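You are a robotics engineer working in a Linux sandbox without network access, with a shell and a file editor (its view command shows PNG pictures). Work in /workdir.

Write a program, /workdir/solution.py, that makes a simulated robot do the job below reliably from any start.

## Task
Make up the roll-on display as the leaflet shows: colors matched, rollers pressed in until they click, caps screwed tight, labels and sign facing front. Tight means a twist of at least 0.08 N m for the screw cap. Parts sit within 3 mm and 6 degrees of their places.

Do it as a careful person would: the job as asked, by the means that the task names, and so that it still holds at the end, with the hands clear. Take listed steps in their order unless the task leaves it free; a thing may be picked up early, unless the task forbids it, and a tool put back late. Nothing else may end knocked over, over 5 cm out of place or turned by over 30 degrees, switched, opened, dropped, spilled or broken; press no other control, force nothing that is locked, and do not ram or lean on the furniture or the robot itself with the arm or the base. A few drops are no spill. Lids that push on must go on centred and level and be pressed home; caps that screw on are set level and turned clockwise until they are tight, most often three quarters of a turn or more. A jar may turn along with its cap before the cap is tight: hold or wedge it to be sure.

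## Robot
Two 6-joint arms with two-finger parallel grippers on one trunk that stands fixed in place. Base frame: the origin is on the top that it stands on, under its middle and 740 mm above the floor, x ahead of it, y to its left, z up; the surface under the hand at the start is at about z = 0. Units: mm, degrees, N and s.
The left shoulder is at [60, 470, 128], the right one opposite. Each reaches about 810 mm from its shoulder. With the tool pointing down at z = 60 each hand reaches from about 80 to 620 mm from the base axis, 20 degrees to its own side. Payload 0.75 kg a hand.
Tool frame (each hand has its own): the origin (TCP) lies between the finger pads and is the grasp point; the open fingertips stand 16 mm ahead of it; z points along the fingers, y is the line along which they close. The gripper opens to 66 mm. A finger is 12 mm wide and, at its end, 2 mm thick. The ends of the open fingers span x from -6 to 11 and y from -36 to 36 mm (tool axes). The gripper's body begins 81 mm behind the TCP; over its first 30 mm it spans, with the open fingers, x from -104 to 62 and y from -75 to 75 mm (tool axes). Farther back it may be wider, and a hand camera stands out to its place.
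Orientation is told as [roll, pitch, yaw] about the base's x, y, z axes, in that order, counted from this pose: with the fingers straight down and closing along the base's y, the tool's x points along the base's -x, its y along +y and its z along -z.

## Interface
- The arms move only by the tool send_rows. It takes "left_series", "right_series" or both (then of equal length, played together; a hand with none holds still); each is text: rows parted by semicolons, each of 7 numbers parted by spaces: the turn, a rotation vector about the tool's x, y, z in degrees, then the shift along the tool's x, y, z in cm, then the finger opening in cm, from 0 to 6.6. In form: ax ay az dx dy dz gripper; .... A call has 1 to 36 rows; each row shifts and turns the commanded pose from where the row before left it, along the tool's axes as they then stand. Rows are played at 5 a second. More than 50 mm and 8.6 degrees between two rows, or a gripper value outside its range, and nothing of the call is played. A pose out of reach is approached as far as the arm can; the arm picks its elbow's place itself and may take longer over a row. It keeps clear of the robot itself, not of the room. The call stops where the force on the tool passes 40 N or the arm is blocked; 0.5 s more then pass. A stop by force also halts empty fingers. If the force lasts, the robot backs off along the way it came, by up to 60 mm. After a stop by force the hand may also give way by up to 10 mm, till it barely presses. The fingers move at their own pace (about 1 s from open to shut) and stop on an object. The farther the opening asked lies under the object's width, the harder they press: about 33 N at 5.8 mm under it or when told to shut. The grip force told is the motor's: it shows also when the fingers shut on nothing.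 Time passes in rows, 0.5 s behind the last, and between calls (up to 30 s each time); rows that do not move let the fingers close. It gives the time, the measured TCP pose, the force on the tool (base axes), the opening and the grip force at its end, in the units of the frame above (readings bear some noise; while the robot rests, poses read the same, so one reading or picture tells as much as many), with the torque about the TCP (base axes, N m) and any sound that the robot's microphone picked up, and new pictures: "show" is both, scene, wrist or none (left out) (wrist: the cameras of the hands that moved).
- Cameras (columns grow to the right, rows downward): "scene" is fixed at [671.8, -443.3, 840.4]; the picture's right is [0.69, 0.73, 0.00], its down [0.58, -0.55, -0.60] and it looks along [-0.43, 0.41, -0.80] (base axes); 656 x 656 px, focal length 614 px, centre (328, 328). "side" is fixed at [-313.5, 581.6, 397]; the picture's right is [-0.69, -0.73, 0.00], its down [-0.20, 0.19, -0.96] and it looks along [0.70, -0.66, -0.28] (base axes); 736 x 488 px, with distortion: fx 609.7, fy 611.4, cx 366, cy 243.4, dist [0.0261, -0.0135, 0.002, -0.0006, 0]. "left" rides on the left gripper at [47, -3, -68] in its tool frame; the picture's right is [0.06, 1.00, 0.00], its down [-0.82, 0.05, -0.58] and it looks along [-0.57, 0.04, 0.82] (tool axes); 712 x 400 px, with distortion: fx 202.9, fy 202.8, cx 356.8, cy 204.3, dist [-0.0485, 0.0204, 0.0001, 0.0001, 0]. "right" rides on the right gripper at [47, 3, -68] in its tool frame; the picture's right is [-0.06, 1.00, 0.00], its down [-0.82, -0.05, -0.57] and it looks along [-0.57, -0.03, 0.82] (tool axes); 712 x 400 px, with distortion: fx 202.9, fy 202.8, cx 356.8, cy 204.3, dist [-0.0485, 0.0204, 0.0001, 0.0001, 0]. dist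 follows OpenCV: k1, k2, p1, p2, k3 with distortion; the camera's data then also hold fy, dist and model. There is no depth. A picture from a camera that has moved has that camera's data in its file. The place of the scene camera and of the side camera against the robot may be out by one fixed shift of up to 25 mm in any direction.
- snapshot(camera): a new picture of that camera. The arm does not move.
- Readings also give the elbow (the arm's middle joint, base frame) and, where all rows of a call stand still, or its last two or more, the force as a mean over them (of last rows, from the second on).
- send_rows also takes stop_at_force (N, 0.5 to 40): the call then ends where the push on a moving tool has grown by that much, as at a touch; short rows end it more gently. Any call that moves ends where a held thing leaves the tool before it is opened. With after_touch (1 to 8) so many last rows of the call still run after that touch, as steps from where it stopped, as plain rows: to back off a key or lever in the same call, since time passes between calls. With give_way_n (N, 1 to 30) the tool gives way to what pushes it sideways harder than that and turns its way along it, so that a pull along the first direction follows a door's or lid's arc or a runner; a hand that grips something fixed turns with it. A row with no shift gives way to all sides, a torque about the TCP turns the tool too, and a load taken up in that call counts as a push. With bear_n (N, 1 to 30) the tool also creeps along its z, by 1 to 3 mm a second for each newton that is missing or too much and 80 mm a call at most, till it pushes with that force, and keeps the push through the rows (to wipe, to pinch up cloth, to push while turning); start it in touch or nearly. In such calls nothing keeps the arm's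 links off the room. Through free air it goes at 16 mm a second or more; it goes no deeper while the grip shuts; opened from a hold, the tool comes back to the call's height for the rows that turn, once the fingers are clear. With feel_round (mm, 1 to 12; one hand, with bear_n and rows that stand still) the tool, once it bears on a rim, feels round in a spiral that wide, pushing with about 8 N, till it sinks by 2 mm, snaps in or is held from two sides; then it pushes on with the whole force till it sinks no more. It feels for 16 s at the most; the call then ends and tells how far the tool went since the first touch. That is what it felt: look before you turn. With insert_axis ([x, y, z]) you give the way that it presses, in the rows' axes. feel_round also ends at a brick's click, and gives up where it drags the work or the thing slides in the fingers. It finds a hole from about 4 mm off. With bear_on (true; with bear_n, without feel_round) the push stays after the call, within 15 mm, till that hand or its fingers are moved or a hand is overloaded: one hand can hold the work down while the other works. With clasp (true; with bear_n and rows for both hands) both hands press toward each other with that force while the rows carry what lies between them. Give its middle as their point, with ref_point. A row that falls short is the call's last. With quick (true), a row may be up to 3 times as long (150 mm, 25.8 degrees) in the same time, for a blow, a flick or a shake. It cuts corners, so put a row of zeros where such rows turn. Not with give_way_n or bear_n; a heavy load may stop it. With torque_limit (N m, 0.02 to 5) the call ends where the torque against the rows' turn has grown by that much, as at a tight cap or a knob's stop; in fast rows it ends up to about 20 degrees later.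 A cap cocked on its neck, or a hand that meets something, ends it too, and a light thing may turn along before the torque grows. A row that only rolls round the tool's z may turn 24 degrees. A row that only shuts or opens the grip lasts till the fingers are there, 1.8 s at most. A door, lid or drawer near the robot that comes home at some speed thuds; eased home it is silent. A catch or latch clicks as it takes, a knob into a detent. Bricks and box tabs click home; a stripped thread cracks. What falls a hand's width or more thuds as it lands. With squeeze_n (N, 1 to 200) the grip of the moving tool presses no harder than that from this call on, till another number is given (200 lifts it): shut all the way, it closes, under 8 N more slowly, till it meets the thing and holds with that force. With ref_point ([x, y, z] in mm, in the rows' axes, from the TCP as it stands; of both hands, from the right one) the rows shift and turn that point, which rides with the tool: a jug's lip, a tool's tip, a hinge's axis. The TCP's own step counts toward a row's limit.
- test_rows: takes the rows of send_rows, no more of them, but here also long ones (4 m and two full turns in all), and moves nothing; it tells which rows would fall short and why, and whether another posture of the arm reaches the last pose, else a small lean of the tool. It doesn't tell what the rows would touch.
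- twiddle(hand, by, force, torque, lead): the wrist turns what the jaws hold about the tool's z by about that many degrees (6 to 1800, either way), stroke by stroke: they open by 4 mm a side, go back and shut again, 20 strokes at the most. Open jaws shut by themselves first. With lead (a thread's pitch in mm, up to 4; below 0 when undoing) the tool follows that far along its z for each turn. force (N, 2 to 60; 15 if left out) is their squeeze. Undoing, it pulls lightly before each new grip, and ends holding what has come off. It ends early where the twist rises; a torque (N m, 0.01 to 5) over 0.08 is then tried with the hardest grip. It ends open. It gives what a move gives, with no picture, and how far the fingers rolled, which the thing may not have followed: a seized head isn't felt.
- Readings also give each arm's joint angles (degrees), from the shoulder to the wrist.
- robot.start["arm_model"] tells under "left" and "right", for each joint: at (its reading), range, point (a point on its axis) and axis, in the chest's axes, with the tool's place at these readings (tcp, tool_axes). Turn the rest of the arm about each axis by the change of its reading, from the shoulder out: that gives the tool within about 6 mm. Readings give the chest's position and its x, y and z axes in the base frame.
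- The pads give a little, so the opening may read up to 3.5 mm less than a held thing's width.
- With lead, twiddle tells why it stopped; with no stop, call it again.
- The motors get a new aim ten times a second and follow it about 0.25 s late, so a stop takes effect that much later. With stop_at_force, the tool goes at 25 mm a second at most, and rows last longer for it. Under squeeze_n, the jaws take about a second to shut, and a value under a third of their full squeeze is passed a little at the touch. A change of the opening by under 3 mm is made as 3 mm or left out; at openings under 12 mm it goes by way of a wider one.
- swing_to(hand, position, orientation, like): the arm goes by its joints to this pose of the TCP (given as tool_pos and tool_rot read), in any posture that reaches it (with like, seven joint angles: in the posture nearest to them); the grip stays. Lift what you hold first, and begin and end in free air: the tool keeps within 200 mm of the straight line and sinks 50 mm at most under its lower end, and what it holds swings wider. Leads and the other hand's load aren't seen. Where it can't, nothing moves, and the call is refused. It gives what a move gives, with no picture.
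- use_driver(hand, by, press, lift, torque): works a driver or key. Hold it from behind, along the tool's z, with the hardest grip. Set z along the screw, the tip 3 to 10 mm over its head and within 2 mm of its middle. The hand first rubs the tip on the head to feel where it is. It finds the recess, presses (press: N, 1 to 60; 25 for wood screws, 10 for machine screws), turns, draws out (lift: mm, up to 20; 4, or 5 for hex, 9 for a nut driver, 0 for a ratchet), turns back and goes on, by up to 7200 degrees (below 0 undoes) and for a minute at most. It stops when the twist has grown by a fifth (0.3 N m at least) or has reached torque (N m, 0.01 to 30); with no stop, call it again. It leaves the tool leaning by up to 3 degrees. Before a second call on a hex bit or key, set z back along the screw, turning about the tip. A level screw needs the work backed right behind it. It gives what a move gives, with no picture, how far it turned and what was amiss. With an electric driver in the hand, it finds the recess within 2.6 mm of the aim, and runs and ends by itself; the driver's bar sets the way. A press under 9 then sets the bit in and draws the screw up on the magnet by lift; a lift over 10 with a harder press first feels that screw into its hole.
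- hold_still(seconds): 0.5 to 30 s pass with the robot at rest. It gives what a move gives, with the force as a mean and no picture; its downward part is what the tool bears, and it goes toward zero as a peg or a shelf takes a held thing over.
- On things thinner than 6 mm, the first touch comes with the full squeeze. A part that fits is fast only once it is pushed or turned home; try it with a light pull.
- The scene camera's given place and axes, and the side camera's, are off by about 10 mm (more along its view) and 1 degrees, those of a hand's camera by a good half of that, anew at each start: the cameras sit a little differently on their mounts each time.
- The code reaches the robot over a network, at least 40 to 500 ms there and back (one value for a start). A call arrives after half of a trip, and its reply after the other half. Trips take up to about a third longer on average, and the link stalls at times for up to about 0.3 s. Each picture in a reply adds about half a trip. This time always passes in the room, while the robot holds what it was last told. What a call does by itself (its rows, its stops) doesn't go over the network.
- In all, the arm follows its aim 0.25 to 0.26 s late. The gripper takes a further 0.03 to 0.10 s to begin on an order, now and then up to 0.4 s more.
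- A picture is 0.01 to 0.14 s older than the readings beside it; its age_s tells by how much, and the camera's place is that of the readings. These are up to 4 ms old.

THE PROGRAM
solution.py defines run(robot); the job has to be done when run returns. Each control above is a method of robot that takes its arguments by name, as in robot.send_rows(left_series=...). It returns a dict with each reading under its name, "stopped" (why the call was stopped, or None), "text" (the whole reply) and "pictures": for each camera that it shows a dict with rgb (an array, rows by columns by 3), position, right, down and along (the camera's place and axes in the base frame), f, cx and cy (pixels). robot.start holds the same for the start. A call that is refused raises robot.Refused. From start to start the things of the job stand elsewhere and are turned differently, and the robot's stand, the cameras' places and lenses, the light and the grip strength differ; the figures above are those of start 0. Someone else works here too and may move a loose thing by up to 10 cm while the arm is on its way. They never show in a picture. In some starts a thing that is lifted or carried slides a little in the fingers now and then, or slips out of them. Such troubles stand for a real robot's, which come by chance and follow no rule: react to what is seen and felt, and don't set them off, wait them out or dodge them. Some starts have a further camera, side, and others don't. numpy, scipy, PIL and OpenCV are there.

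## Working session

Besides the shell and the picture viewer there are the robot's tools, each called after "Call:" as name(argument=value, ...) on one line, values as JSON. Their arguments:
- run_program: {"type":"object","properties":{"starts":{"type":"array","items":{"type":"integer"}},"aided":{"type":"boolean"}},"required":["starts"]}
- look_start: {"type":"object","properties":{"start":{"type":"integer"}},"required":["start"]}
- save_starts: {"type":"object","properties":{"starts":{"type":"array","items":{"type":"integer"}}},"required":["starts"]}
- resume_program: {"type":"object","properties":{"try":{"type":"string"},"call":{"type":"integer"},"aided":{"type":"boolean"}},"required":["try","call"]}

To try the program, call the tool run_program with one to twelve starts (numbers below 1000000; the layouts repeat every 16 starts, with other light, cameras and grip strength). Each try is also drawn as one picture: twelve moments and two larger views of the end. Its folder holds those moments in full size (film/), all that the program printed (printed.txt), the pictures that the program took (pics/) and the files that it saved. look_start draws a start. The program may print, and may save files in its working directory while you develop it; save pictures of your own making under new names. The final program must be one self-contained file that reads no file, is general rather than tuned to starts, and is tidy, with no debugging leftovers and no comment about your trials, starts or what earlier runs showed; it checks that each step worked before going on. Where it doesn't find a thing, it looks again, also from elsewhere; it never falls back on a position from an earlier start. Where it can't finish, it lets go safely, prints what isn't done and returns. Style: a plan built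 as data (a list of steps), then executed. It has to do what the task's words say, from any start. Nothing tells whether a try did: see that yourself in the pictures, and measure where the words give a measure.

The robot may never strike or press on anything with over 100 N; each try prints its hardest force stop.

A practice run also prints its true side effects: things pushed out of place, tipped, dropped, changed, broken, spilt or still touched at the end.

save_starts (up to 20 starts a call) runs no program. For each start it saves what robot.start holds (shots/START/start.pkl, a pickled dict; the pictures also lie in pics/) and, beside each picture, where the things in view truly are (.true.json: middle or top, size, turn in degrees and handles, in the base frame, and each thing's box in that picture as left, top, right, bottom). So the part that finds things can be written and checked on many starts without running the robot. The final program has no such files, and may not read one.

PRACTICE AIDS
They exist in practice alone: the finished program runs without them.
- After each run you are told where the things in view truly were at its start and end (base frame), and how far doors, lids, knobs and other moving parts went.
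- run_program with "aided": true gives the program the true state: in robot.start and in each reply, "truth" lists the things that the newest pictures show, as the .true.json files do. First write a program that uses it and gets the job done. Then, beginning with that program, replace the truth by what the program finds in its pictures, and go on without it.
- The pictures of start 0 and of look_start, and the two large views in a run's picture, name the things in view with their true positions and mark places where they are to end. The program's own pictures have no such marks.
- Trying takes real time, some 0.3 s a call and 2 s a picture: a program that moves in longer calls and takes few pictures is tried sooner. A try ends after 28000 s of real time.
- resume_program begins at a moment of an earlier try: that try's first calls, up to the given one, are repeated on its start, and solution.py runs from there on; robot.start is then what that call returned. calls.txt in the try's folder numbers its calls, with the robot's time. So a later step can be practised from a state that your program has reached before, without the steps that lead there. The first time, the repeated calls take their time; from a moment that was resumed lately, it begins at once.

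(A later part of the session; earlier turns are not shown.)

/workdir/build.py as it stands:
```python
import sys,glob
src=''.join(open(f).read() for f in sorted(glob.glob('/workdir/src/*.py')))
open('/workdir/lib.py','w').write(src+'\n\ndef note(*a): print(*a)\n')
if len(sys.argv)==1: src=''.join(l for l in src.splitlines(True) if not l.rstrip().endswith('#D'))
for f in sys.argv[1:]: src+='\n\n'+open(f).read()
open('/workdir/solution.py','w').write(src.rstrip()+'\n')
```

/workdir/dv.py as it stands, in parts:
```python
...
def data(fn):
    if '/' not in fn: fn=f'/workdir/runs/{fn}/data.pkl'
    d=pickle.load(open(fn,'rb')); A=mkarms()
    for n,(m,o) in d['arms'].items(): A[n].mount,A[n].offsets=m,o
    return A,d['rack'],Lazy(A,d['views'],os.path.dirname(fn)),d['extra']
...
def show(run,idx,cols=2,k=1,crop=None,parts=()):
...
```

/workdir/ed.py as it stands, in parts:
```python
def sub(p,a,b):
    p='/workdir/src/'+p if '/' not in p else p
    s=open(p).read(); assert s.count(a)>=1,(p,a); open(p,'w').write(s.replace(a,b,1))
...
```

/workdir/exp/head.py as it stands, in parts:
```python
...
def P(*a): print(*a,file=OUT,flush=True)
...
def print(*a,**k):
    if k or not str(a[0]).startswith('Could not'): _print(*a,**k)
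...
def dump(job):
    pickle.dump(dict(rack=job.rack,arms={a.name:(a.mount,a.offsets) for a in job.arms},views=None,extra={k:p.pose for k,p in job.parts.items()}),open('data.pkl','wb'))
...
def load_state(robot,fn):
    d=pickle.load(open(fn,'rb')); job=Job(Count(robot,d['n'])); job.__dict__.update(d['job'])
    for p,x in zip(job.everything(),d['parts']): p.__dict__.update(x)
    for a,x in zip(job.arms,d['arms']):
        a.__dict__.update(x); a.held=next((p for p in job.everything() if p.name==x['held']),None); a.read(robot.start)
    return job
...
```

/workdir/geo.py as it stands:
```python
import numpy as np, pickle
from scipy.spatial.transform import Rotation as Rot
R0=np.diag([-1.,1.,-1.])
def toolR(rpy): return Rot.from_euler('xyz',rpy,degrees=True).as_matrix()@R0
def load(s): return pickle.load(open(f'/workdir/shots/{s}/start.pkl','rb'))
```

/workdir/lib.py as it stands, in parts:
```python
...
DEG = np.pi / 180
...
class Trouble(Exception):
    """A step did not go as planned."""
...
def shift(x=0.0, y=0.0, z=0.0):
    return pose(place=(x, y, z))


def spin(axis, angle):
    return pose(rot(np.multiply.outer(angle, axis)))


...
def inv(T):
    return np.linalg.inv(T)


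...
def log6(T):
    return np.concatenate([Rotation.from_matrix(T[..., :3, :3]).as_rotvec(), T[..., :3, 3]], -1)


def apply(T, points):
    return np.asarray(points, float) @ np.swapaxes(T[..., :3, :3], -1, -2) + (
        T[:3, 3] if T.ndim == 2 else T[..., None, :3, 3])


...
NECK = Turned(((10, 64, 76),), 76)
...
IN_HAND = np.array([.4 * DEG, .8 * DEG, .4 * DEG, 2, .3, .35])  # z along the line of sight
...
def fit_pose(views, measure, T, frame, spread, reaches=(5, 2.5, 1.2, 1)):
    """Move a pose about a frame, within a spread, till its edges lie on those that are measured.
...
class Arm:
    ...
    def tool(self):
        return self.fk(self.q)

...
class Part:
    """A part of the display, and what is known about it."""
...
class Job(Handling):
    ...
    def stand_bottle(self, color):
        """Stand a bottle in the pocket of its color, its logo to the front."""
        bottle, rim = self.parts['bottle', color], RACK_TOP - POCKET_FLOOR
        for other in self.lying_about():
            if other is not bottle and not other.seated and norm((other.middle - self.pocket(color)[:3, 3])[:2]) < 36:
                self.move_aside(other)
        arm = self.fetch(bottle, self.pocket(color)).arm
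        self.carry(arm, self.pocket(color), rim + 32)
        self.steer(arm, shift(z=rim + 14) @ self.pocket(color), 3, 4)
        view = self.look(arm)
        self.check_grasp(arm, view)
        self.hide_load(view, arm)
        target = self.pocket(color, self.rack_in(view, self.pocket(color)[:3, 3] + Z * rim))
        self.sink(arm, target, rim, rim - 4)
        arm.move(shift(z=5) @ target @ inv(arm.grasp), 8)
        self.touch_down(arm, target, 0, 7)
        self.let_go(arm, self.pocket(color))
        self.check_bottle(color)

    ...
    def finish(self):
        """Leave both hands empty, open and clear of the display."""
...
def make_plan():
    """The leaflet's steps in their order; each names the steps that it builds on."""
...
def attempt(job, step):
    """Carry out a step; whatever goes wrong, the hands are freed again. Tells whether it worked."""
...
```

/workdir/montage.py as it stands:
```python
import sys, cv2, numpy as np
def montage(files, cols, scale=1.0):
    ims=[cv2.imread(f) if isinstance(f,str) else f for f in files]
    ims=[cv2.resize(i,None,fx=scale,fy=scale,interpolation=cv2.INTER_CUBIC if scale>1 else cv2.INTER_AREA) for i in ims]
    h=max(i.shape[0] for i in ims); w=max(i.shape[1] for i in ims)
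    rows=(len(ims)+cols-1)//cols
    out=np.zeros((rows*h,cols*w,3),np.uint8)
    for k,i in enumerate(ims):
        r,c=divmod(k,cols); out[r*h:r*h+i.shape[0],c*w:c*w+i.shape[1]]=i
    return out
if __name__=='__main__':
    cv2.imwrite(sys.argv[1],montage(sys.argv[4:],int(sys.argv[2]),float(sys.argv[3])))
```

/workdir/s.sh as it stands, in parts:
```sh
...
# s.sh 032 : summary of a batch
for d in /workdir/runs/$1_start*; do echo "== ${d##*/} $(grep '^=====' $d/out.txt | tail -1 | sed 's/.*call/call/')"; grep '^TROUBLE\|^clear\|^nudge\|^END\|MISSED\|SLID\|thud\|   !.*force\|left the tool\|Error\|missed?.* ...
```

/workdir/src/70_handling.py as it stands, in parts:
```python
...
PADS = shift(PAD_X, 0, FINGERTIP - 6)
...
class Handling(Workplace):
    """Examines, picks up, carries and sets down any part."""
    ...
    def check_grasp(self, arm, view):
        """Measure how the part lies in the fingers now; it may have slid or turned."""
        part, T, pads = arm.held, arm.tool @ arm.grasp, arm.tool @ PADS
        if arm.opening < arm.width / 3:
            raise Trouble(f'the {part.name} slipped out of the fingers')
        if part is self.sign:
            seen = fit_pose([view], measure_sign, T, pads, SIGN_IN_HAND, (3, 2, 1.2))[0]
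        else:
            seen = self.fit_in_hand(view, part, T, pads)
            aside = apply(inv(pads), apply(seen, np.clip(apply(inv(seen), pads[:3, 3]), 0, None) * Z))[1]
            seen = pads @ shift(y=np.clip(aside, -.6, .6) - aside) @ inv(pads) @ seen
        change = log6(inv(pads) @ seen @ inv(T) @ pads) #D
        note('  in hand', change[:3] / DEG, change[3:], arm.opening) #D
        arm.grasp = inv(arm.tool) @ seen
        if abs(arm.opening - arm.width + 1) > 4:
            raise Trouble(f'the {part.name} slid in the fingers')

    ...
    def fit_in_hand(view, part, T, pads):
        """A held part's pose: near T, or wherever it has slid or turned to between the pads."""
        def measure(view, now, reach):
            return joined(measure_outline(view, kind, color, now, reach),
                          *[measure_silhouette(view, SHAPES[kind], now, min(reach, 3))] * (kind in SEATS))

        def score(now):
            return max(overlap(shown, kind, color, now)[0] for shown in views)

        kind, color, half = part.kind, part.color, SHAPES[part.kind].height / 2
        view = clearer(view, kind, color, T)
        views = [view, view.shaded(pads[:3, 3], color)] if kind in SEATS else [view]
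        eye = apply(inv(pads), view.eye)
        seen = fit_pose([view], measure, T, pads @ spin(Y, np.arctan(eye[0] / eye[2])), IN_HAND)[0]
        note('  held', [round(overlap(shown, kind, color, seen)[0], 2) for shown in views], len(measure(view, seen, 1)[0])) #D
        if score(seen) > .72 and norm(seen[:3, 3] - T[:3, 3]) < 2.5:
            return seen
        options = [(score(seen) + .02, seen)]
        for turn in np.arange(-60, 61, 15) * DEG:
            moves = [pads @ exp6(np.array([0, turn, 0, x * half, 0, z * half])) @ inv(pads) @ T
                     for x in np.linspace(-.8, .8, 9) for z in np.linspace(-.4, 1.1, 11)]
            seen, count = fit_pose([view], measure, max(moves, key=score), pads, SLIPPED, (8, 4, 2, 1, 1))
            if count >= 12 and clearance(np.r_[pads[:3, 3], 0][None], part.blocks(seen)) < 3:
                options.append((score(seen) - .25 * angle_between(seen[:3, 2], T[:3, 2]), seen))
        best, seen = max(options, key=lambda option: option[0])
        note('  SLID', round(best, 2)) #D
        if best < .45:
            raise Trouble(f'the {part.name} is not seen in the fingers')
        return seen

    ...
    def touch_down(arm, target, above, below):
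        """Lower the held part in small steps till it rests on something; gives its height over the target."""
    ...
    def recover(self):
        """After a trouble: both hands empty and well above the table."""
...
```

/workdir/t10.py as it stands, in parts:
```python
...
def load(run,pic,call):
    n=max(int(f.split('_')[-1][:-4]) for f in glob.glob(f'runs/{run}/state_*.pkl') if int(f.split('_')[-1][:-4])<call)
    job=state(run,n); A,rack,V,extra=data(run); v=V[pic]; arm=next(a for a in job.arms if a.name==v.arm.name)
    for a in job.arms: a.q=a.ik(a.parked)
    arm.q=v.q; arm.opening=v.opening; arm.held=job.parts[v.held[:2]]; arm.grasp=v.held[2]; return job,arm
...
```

View /workdir/v/m1.png

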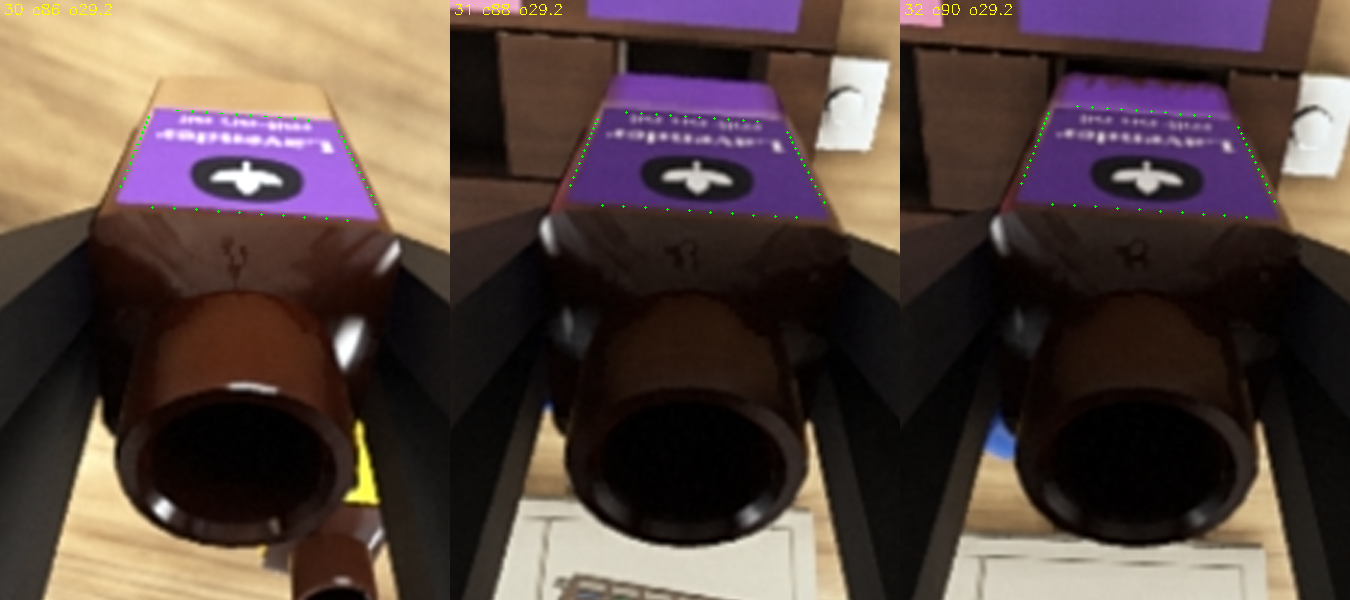

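```bash
cd /workdir && python3 build.py exp/head.py && cp lib.py lib_old.py && cat > p1.py <<'E'
from ed import *
f='70_handling.py'
sub(f,"""        seen = fit_pose([view], measure, T, pads @ spin(Y, np.arctan(eye[0] / eye[2])), IN_HAND)[0]
""","""        seen, close = (fit_pose([view], measure, T, pads @ spin(Y, np.arctan(eye[0] / eye[2])), IN_HAND, reaches)[0]
                       for reaches in ((5, 2.5, 1.2, 1), (1, 1, 1)))
        if score(close) > score(seen) + .015:  # the wider search may have taken a mirrored color for the part's
            seen = close
""")
sub(f,"""        if part is self.sign:
            seen = fit_pose([view], measure_sign, T, pads""","""        if part.kind == 'bottle' and arm.opening < 2 * NECK.radius + 3:
            arm.grasp = arm.grasp @ shift(z=apply(inv(T), pads[:3, 3])[2] - NECK.height + 4)
            raise Trouble(f'the {part.name} has slid down and hangs by its neck')
        if part is self.sign:
            seen = fit_pose([view], measure_sign, T, pads""")
sub('80_job.py',"""        self.touch_down(arm, target, 0, 7)
""","""        if self.touch_down(arm, target, 0, 7) > 7:
            raise Trouble(f'the {bottle.name} does not go down into its pocket')
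""")
E
python3 p1.py && python3 build.py exp/head.py && cat > t15.py <<'E'
import sys
from dv import *
import lib,lib_old
lib.note=lib_old.note=lambda *a:None
for run in sys.argv[1:]:
    A,rack,V,extra=data(f'runs/{run}/data.pkl'); n=len(glob.glob(f'runs/{run}/v*.pkl')); c=0
    for i in range(n):
        d=pickle.load(open(f'runs/{run}/v{i}.pkl','rb'))
        if not d['held'] or d['held'][0]=='sign': continue
        v=V[i]; kind,color,g=v.held; part=Part(kind,color); T=v.tool@g; pads=v.tool@PADS; res=[]; c+=1
        for L in (lib_old,lib):
            try: s=L.Handling.fit_in_hand(v,part,T,pads); res.append(log6(inv(pads)@s@inv(T)@pads)/([DEG]*3+[1]*3))
            except Exception as e: res.append(np.full(6,99.))
        if np.abs(res[0]-res[1]).max()>.35: print(run,i,part.name,res[0].round(1),'->',res[1].round(1),flush=True)
    print(run,c,'views',flush=True)
E
(timeout 550 python3 t15.py 038_start34 037_start22 037_start20 038_start26 038_start37 038_start35 038_start38 037_start29 > a.txt 2>&1 &) ; timeout 550 python3 t15.py 037_start18 037_start21 037_start31 038_start32 038_start36 037_start30 037_start23 037_start19 > b.txt 2>&1; sleep 10; cat a.txt b.txt; grep -h '^  touch' runs/038_start3[0-8]/out.txt | wc -l
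```

```text
038_start34 32 lavender bottle [ 0.8  7.  -0.1  0.7 -0.3  6.8] -> [ 0.2  0.3  0.   0.  -0.2  0.3]
038_start34 72 juniper bottle [ 0.1  0.1 -0.3  0.2 -0.1  0.4] -> [ 0.  -0.4 -0.3  0.  -0.1  0.2]
038_start34 62 views
037_start22 60 orange bottle [ 0.1  5.7  0.3  1.6 -0.2  1.8] -> [ 0.2 -0.3 -0.  -0.  -0.2 -0. ]
037_start22 61 orange bottle [-0.4 -0.1  0.2  0.   0.5  0.3] -> [-0.2  0.8  0.  -0.2  0.5  0.1]
037_start22 62 orange bottle [-0.3 -0.3  0.1  0.   0.2  0. ] -> [-0.5  1.1  0.1 -0.3 -0.1  0.3]
037_start22 63 orange bottle [ 0.1  0.1 -0.  -0.   0.  -0. ] -> [-0.3  0.5  0.  -0.1 -0.   0.1]
037_start22 65 orange bottle [-0.2  0.2  0.1 -0.   0.1  0.3] -> [-0.3  0.7  0.1 -0.2  0.1  0.3]
037_start22 65 views
037_start20 70 views
038_start26 60 views
038_start37 65 views
038_start35 67 views
038_start38 60 views
037_start29 63 views
037_start18 61 views
037_start21 65 views
037_start31 65 views
038_start32 70 juniper bottle [ 0.   0.1 -0.  -0.1 -0.   0.2] -> [ 0.1 -0.6  0.  -0.3 -0.   0. ]
038_start32 60 views
038_start36 190 juniper cap [ 0.7 -8.7  0.2 -1.9 -0.7 -0.3] -> [ 0.1 -4.4  0.  -0.9 -0.2 -0.1]
038_start36 60 views
037_start30 70 views
037_start23 61 views
037_start19 68 views
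409
```

```bash
cd /workdir && F='s/np.float64//g; s/array//g; s/np\.//g; s/  */ /g'; grep -A22 'pic 189 call' runs/038_start36/out.txt | sed "$F" | cut -c1-120; grep -B8 -A22 'SLID' runs/038_start26/out.txt | sed "$F" | cut -c1-120; timeout 100 python3 -c "
from dv import *
show('038_start36',[189,190,191],3,3,(280,430,90,290))
"
```

```text
 pic 189 call 1022
 held [(0.98), (0.65)] 31
 in hand [-0.2 -0.1 -0. ] [ 0.1 -0. -0.1] 25.9
 pic 190 call 1024
 held [(0.94), (0.81)] 24
 in hand [-0.9 -0.5 -0.2] [-0.4 0.5 0.2] 25.9
 neck 0 [0. 0. 0.]
 sink 30.0 [ 0.2 -0.4 29.7] [-0.2 -0.2 1.3]
 sink 26.4 [-0. -0.6 26.3] [ 0.4 -0.1 1.7]
 sink 22.7 [ 0.3 0. 22.7] [-0.6 0. 1.9]
 sink 19.1 [ 0. -0.1 18.6] [ 0.6 -0.1 1.3]
 sink 15.4 [-0. -0.1 15.3] [0.8 0.1 1.5]
 sink 11.8 [-0. -0.2 11.4] [-0.7 0.5 1.4]
 sink 8.1 [-0.3 -0.5 8.1] [0.9 1.1 1.4]
 sink 4.5 [-0.3 0.3 4. ] [0.3 0.2 1.2]
 touch 4.0 [-0.1 0.2 3.7] [-4. -1.1 -1. ]
 touch 1.5 [0.3 0.5 3.7] [ 1.4 1.4 15.2]
put on juniper cap 3.7
 pic 191 call 1045
 refit juniper cap 53 0.85
 hover [-0.1 -0. 0. ] [ 0. -0.2 0.3]
 pic 192 call 1047
 refit juniper cap 46 0.86
 at [-0. -0. 0.1] [-0.5 0.5 -0.2] 60.968266061607466
 shut 29.3 31.3
 pic 73 call 278
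 held [(0.97)] 35
 in hand [ 0. 0. -0.1] [-0.2 0. 0. ] 29.3
GROWN 9 3
 pic 74 call 280
 held [(0.97)] 39
 SLID 0.99
 in hand [-0.1 -3.2 0. ] [0.9 0. 0.6] 29.3
 pic 75 call 282
 held [(0.97)] 41
 in hand [-0.1 -0.3 0.1] [-0. -0. 0.1] 29.0
 rack 13 [ 0.4 -0.8 -0.2]
 sink 22.0 [ 1.8 -0.8 25.4] [ 3.9 -6.7 -0.9]
 sink 19.5 [ 0.6 -0.5 18.8] [ 1. -1.5 -2.6]
 sink 17.0 [ 0.3 -0.9 18.3] [-1.3 3.6 0.4]
 sink 14.5 [ 0.6 -1.1 15.8] [ 2.8 -7.2 -0.7]
 touch 0.0 [-0.5 -0.8 -0.5] [-1.8 2.9 2.3]
 touch -2.5 [ 0.5 -2.2 -0.5] [-4.4 8.2 0.1]
 touch -5.0 [ 0.8 -2. -0.6] [ 4.8 -7.5 1.4]
 pic 76 call 305
 refit mint bottle 24 0.89
 rack 101 [-0.1 -0. -0.1]
check bottle (([ 0.1, 0. , -0. ]), ([ 1. , -0.3, -1.2]), ([ 1., nan, nan, nan]))
===== stand the mint bottle in its pocket call 305 wall 505
 pic 77 call 308
locate juniper bottle 1 [((0.93), ([220.4, 415.1, 37.6]), False_), ((0.93), ([220.4, 415.1, 37.6]), False_)]
logo [ 0. nan 0. nan]
 pic 78 call 310
logo [ 0. nan 0. 0.]
```

View /workdir/v/m1.png

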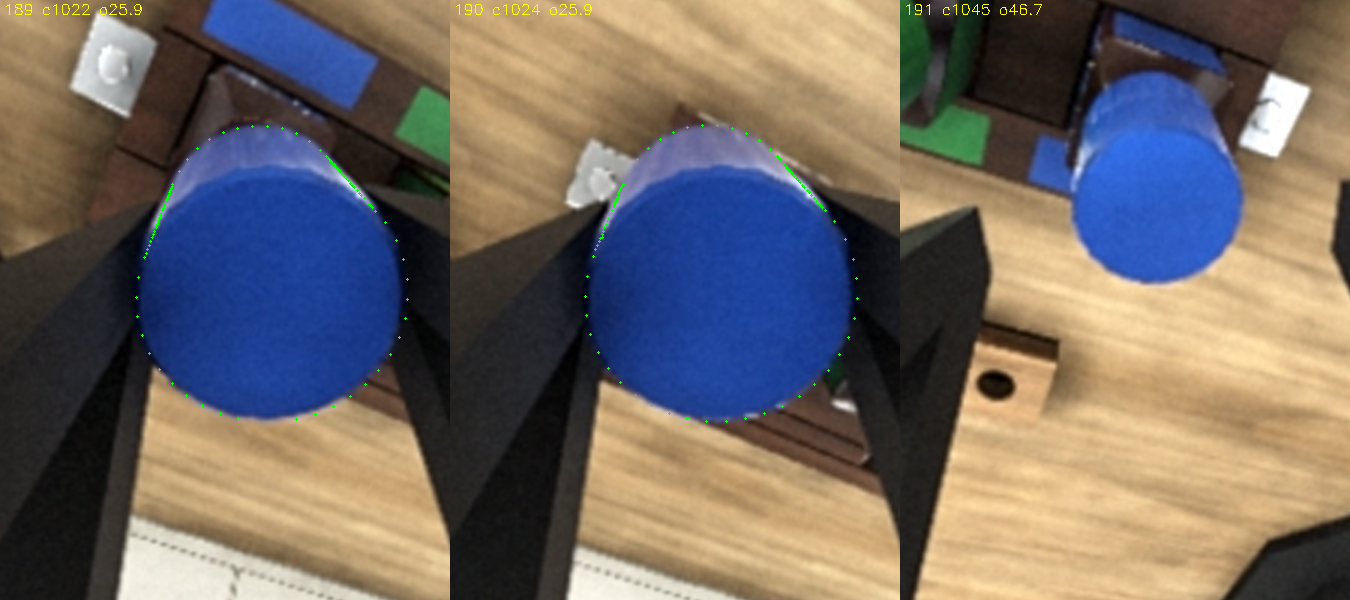

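```bash
cd /workdir && sed -i 's/ - NECK.height + 4)/ - NECK.height)/' src/70_handling.py && cat > exp/rest.py <<'E'
def run(robot):
    job=load_state(robot,'/workdir/runs/038_start39/state_1080.pkl'); job.robot.n=1108
    job.arms[1].aim=None; job.arms[1].grip=46.9
    job.recover()
    for step in make_plan()[-2:]:
        for _ in range(8):
            if attempt(job,step): break
    job.finish(); dump(job); P('END')
E
python3 build.py exp/head.py exp/rest.py
```

```text
(no output)
```

Call:
resume_program(try="038_start39", call=1108)

```text
start 39: the program ran to its end; ended at 2170 s after 148 calls; force stops 0; side effects: none; picture: runs/039_start39/film.png
truly, at the start (base frame, mm): lavender oil bottle middle [330.0, -80.0, 38.0], turned 103.0 degrees; rose oil bottle middle [471.0, 169.0, 38.0], turned -56.0 degrees; orange oil bottle middle [549.0, 172.0, 38.0], turned 124.0 degrees; lemon oil bottle middle [528.0, 40.0, 38.0], turned 18.0 degrees; mint oil bottle middle [337.0, 19.0, 38.0], turned 53.0 degrees; juniper oil bottle middle [227.0, 340.0, 38.0], turned 102.0 degrees; wooden sign middle [487.0, -402.0, 76.0], turned -73.0 degrees; roller plug middle [192.0, -22.0, 9.0], turned 167.0 degrees; screw cap middle [345.0, -401.0, 17.0], turned -76.0 degrees; roller plug middle [323.0, -226.0, 9.0], turned 167.0 degrees; screw cap middle [197.0, -450.0, 17.0], turned -73.0 degrees; roller plug middle [496.0, -14.0, 9.0], turned -57.0 degrees; screw cap middle [308.0, -310.0, 14.0], turned 59.0 degrees; roller plug middle [325.0, 198.0, 9.0], turned -145.0 degrees; screw cap middle [268.0, -501.0, 14.0], turned -64.0 degrees; roller plug middle [333.0, -132.0, 9.0], turned -178.0 degrees
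truly, at the end (base frame, mm): lavender oil bottle middle [400.0, 65.0, 46.0], turned -92.0 degrees; rose oil bottle middle [400.0, 7.0, 46.0], turned -93.0 degrees; orange oil bottle middle [400.0, -51.0, 46.0], turned -92.0 degrees; lemon oil bottle middle [400.0, -109.0, 46.0], turned -91.0 degrees; mint oil bottle middle [400.0, -167.0, 46.0], turned -92.0 degrees; juniper oil bottle middle [400.0, -225.0, 46.0], turned -91.0 degrees; wooden sign middle [445.0, -79.0, 78.0], turned -90.0 degrees; roller plug middle [400.0, 65.0, 89.0], turned 142.0 degrees; screw cap middle [400.0, 65.0, 90.0], turned 72.0 degrees; roller plug middle [400.0, 7.0, 89.0], turned -145.0 degrees; screw cap middle [400.0, 7.0, 90.0], turned 30.0 degrees; roller plug middle [400.0, -51.0, 89.0], turned -132.0 degrees; screw cap middle [400.0, -51.0, 90.0], turned -18.0 degrees; roller plug middle [400.0, -109.0, 89.0], turned -32.0 degrees; screw cap middle [400.0, -109.0, 90.0], turned 14.0 degrees; screw cap middle [400.0, -167.0, 90.0], turned 88.0 degrees
```

```bash
cd /workdir && ls && cat build.py && cat exp/head.py && cat s.sh && wc -l src/*.py && grep -n '#D' src/*.py | wc -l
```

```text
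__pycache__
a.txt
b.txt
boxcal.py
build.py
c1.py
c2.py
c3.pkl
c3.py
c4.py
c5.out
c5.py
cal0.pkl
cal1.pkl
dev.py
dv.py
ed.py
ends.pkl
exp
geo.py
k1.py
k2.py
k3.py
k4.py
k5.pkl
k5.py
k6.py
k7.py
kin0.py
lib.py
lib_old.py
log.txt
montage.py
o.sh
off.py
out.txt
p1.py
pics
probeS.pkl
rackba.pkl
rackba.py
rect.py
runs
s.sh
sh.py
shots
solution.py
src
src_033
src_037
start0
t1.py
t10.py
t11.py
t12.py
t13.py
t14.py
t15.py
t2.py
t3.py
t4.py
t5.py
t6.py
t7.py
t8.py
t9.py
v
vis0.py
import sys,glob
src=''.join(open(f).read() for f in sorted(glob.glob('/workdir/src/*.py')))
open('/workdir/lib.py','w').write(src+'\n\ndef note(*a): print(*a)\n')
if len(sys.argv)==1: src=''.join(l for l in src.splitlines(True) if not l.rstrip().endswith('#D'))
for f in sys.argv[1:]: src+='\n\n'+open(f).read()
open('/workdir/solution.py','w').write(src.rstrip()+'\n')
import sys, pickle, time, copy, traceback, os
np.set_printoptions(precision=1,suppress=True,linewidth=200)
OUT=open('out.txt','w'); LOG=open('log.txt','w'); T0=time.time()
def P(*a): print(*a,file=OUT,flush=True)
note=P
_print=print
def print(*a,**k):
    if k or not str(a[0]).startswith('Could not'): _print(*a,**k)
class Count:
    def __init__(s,robot,n=0): s.r=robot; s.start=robot.start; s.Refused=robot.Refused; s.n=n
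    def __getattr__(s,name):
        def call(**k):
            s.n+=1; r=getattr(s.r,name)(**k)
            extra={x:r[x] for x in r if x not in s.start and x not in ('stopped','text','pictures','truth') and 'mean force' not in x and 'joints allow' not in x and 'stops so far' not in x and r[x]}
            s.last=r
            if 'click' in r['text'] or 'thud' in r['text']: P('   TEXT',[l for l in r['text'].splitlines() if 'click' in l or 'thud' in l])
            if extra or r['stopped']: P('   !',s.n,name,extra,r['stopped'])
            h=k.get('hand') or ('left' if 'left_series' in k else 'right')
            print(s.n,name,h,r['time'],'rows',k.get(h+'_series','').count(';')+1,r[h+'_tool_pos'],r[h+'_tool_rot'],'F',r[h+'_force'],'o',r[h+'_opening'],r[h+'_finger_force'],file=LOG,flush=True)
            return r
        return call
def vdict(v): return dict(arm=v.arm.name,q=v.q,opening=v.opening,rgb=cv2.imencode('.png',v.rgb,[cv2.IMWRITE_PNG_COMPRESSION,1])[1],f=v.focal[0],fy=v.focal[1],cx=v.centre[0]+.5,cy=v.centre[1]+.5,dist=v.distortion,tag=getattr(v,'tag',None),held=getattr(v,'held',None))
VIEWS=[]; _look=Arm.look
def look2(a):
    v=_look(a); v.tag=a.robot.n; v.held=a.held and (a.held.kind,a.held.color,a.grasp); pickle.dump(vdict(v),open(f'v{len(VIEWS)}.pkl','wb')); VIEWS.append(0); P('   pic',len(VIEWS)-1,'call',a.robot.n); return v
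Arm.look=look2
def dump(job):
    pickle.dump(dict(rack=job.rack,arms={a.name:(a.mount,a.offsets) for a in job.arms},views=None,extra={k:p.pose for k,p in job.parts.items()}),open('data.pkl','wb'))
def save_state(job,tag):
    d=dict(n=job.robot.n,job={k:v for k,v in job.__dict__.items() if k not in('robot','arms','parts','sign')},
      arms=[{k:v for k,v in a.__dict__.items() if k not in('robot','reply','held')}|dict(held=a.held and a.held.name) for a in job.arms],
      parts=[{k:v for k,v in p.__dict__.items() if k!='views'} for p in job.everything()])
    pickle.dump(d,open(f'state_{job.robot.n}.pkl','wb')); P('=====',tag,'call',job.robot.n,'wall',round(time.time()-T0))
def load_state(robot,fn):
    d=pickle.load(open(fn,'rb')); job=Job(Count(robot,d['n'])); job.__dict__.update(d['job'])
    for p,x in zip(job.everything(),d['parts']): p.__dict__.update(x)
    for a,x in zip(job.arms,d['arms']):
        a.__dict__.update(x); a.held=next((p for p in job.everything() if p.name==x['held']),None); a.read(robot.start)
    return job
def near_truth(job,p,kind):
    t=job.robot.last.get('truth') or []
    t=t['things'] if isinstance(t,dict) else t
    t=[x for x in t if kind in x['name']]
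    return min(t,key=lambda x:norm(np.subtract(x['centre'],p))) if t else None
def tr(job,kind,T):
    m=middle_of(kind,T) if kind in SHAPES else apply(T,Z*70); t=near_truth(job,m,kind)
    if t: P('   TRUE',kind,'est',m,'true',t['centre'],'tilt',t.get('tilt'),'yaw',t.get('yaw'))
#!/bin/bash
# s.sh 032 : summary of a batch
for d in /workdir/runs/$1_start*; do echo "== ${d##*/} $(grep '^=====' $d/out.txt | tail -1 | sed 's/.*call/call/')"; grep '^TROUBLE\|^clear\|^nudge\|^END\|MISSED\|SLID\|thud\|   !.*force\|left the tool\|Error\|missed?.*True' $d/out.txt | sed 's/np.float64//g; s/array//g; s/np\.//g; s/  */ /g; s/SLID.*/SLID/' | cut -c1-${2:-130} | awk '{c[$0]++; if(c[$0]==1) o[n++]=$0} END{for(i=0;i<n;i++) print c[o[i]], o[i]}'; done
   170 src/10_base.py
   335 src/20_view.py
   345 src/30_parts.py
   134 src/35_fixtures.py
   170 src/40_arm.py
   131 src/50_room.py
   382 src/60_scene.py
   599 src/70_handling.py
   391 src/80_job.py
  2657 total
42
```

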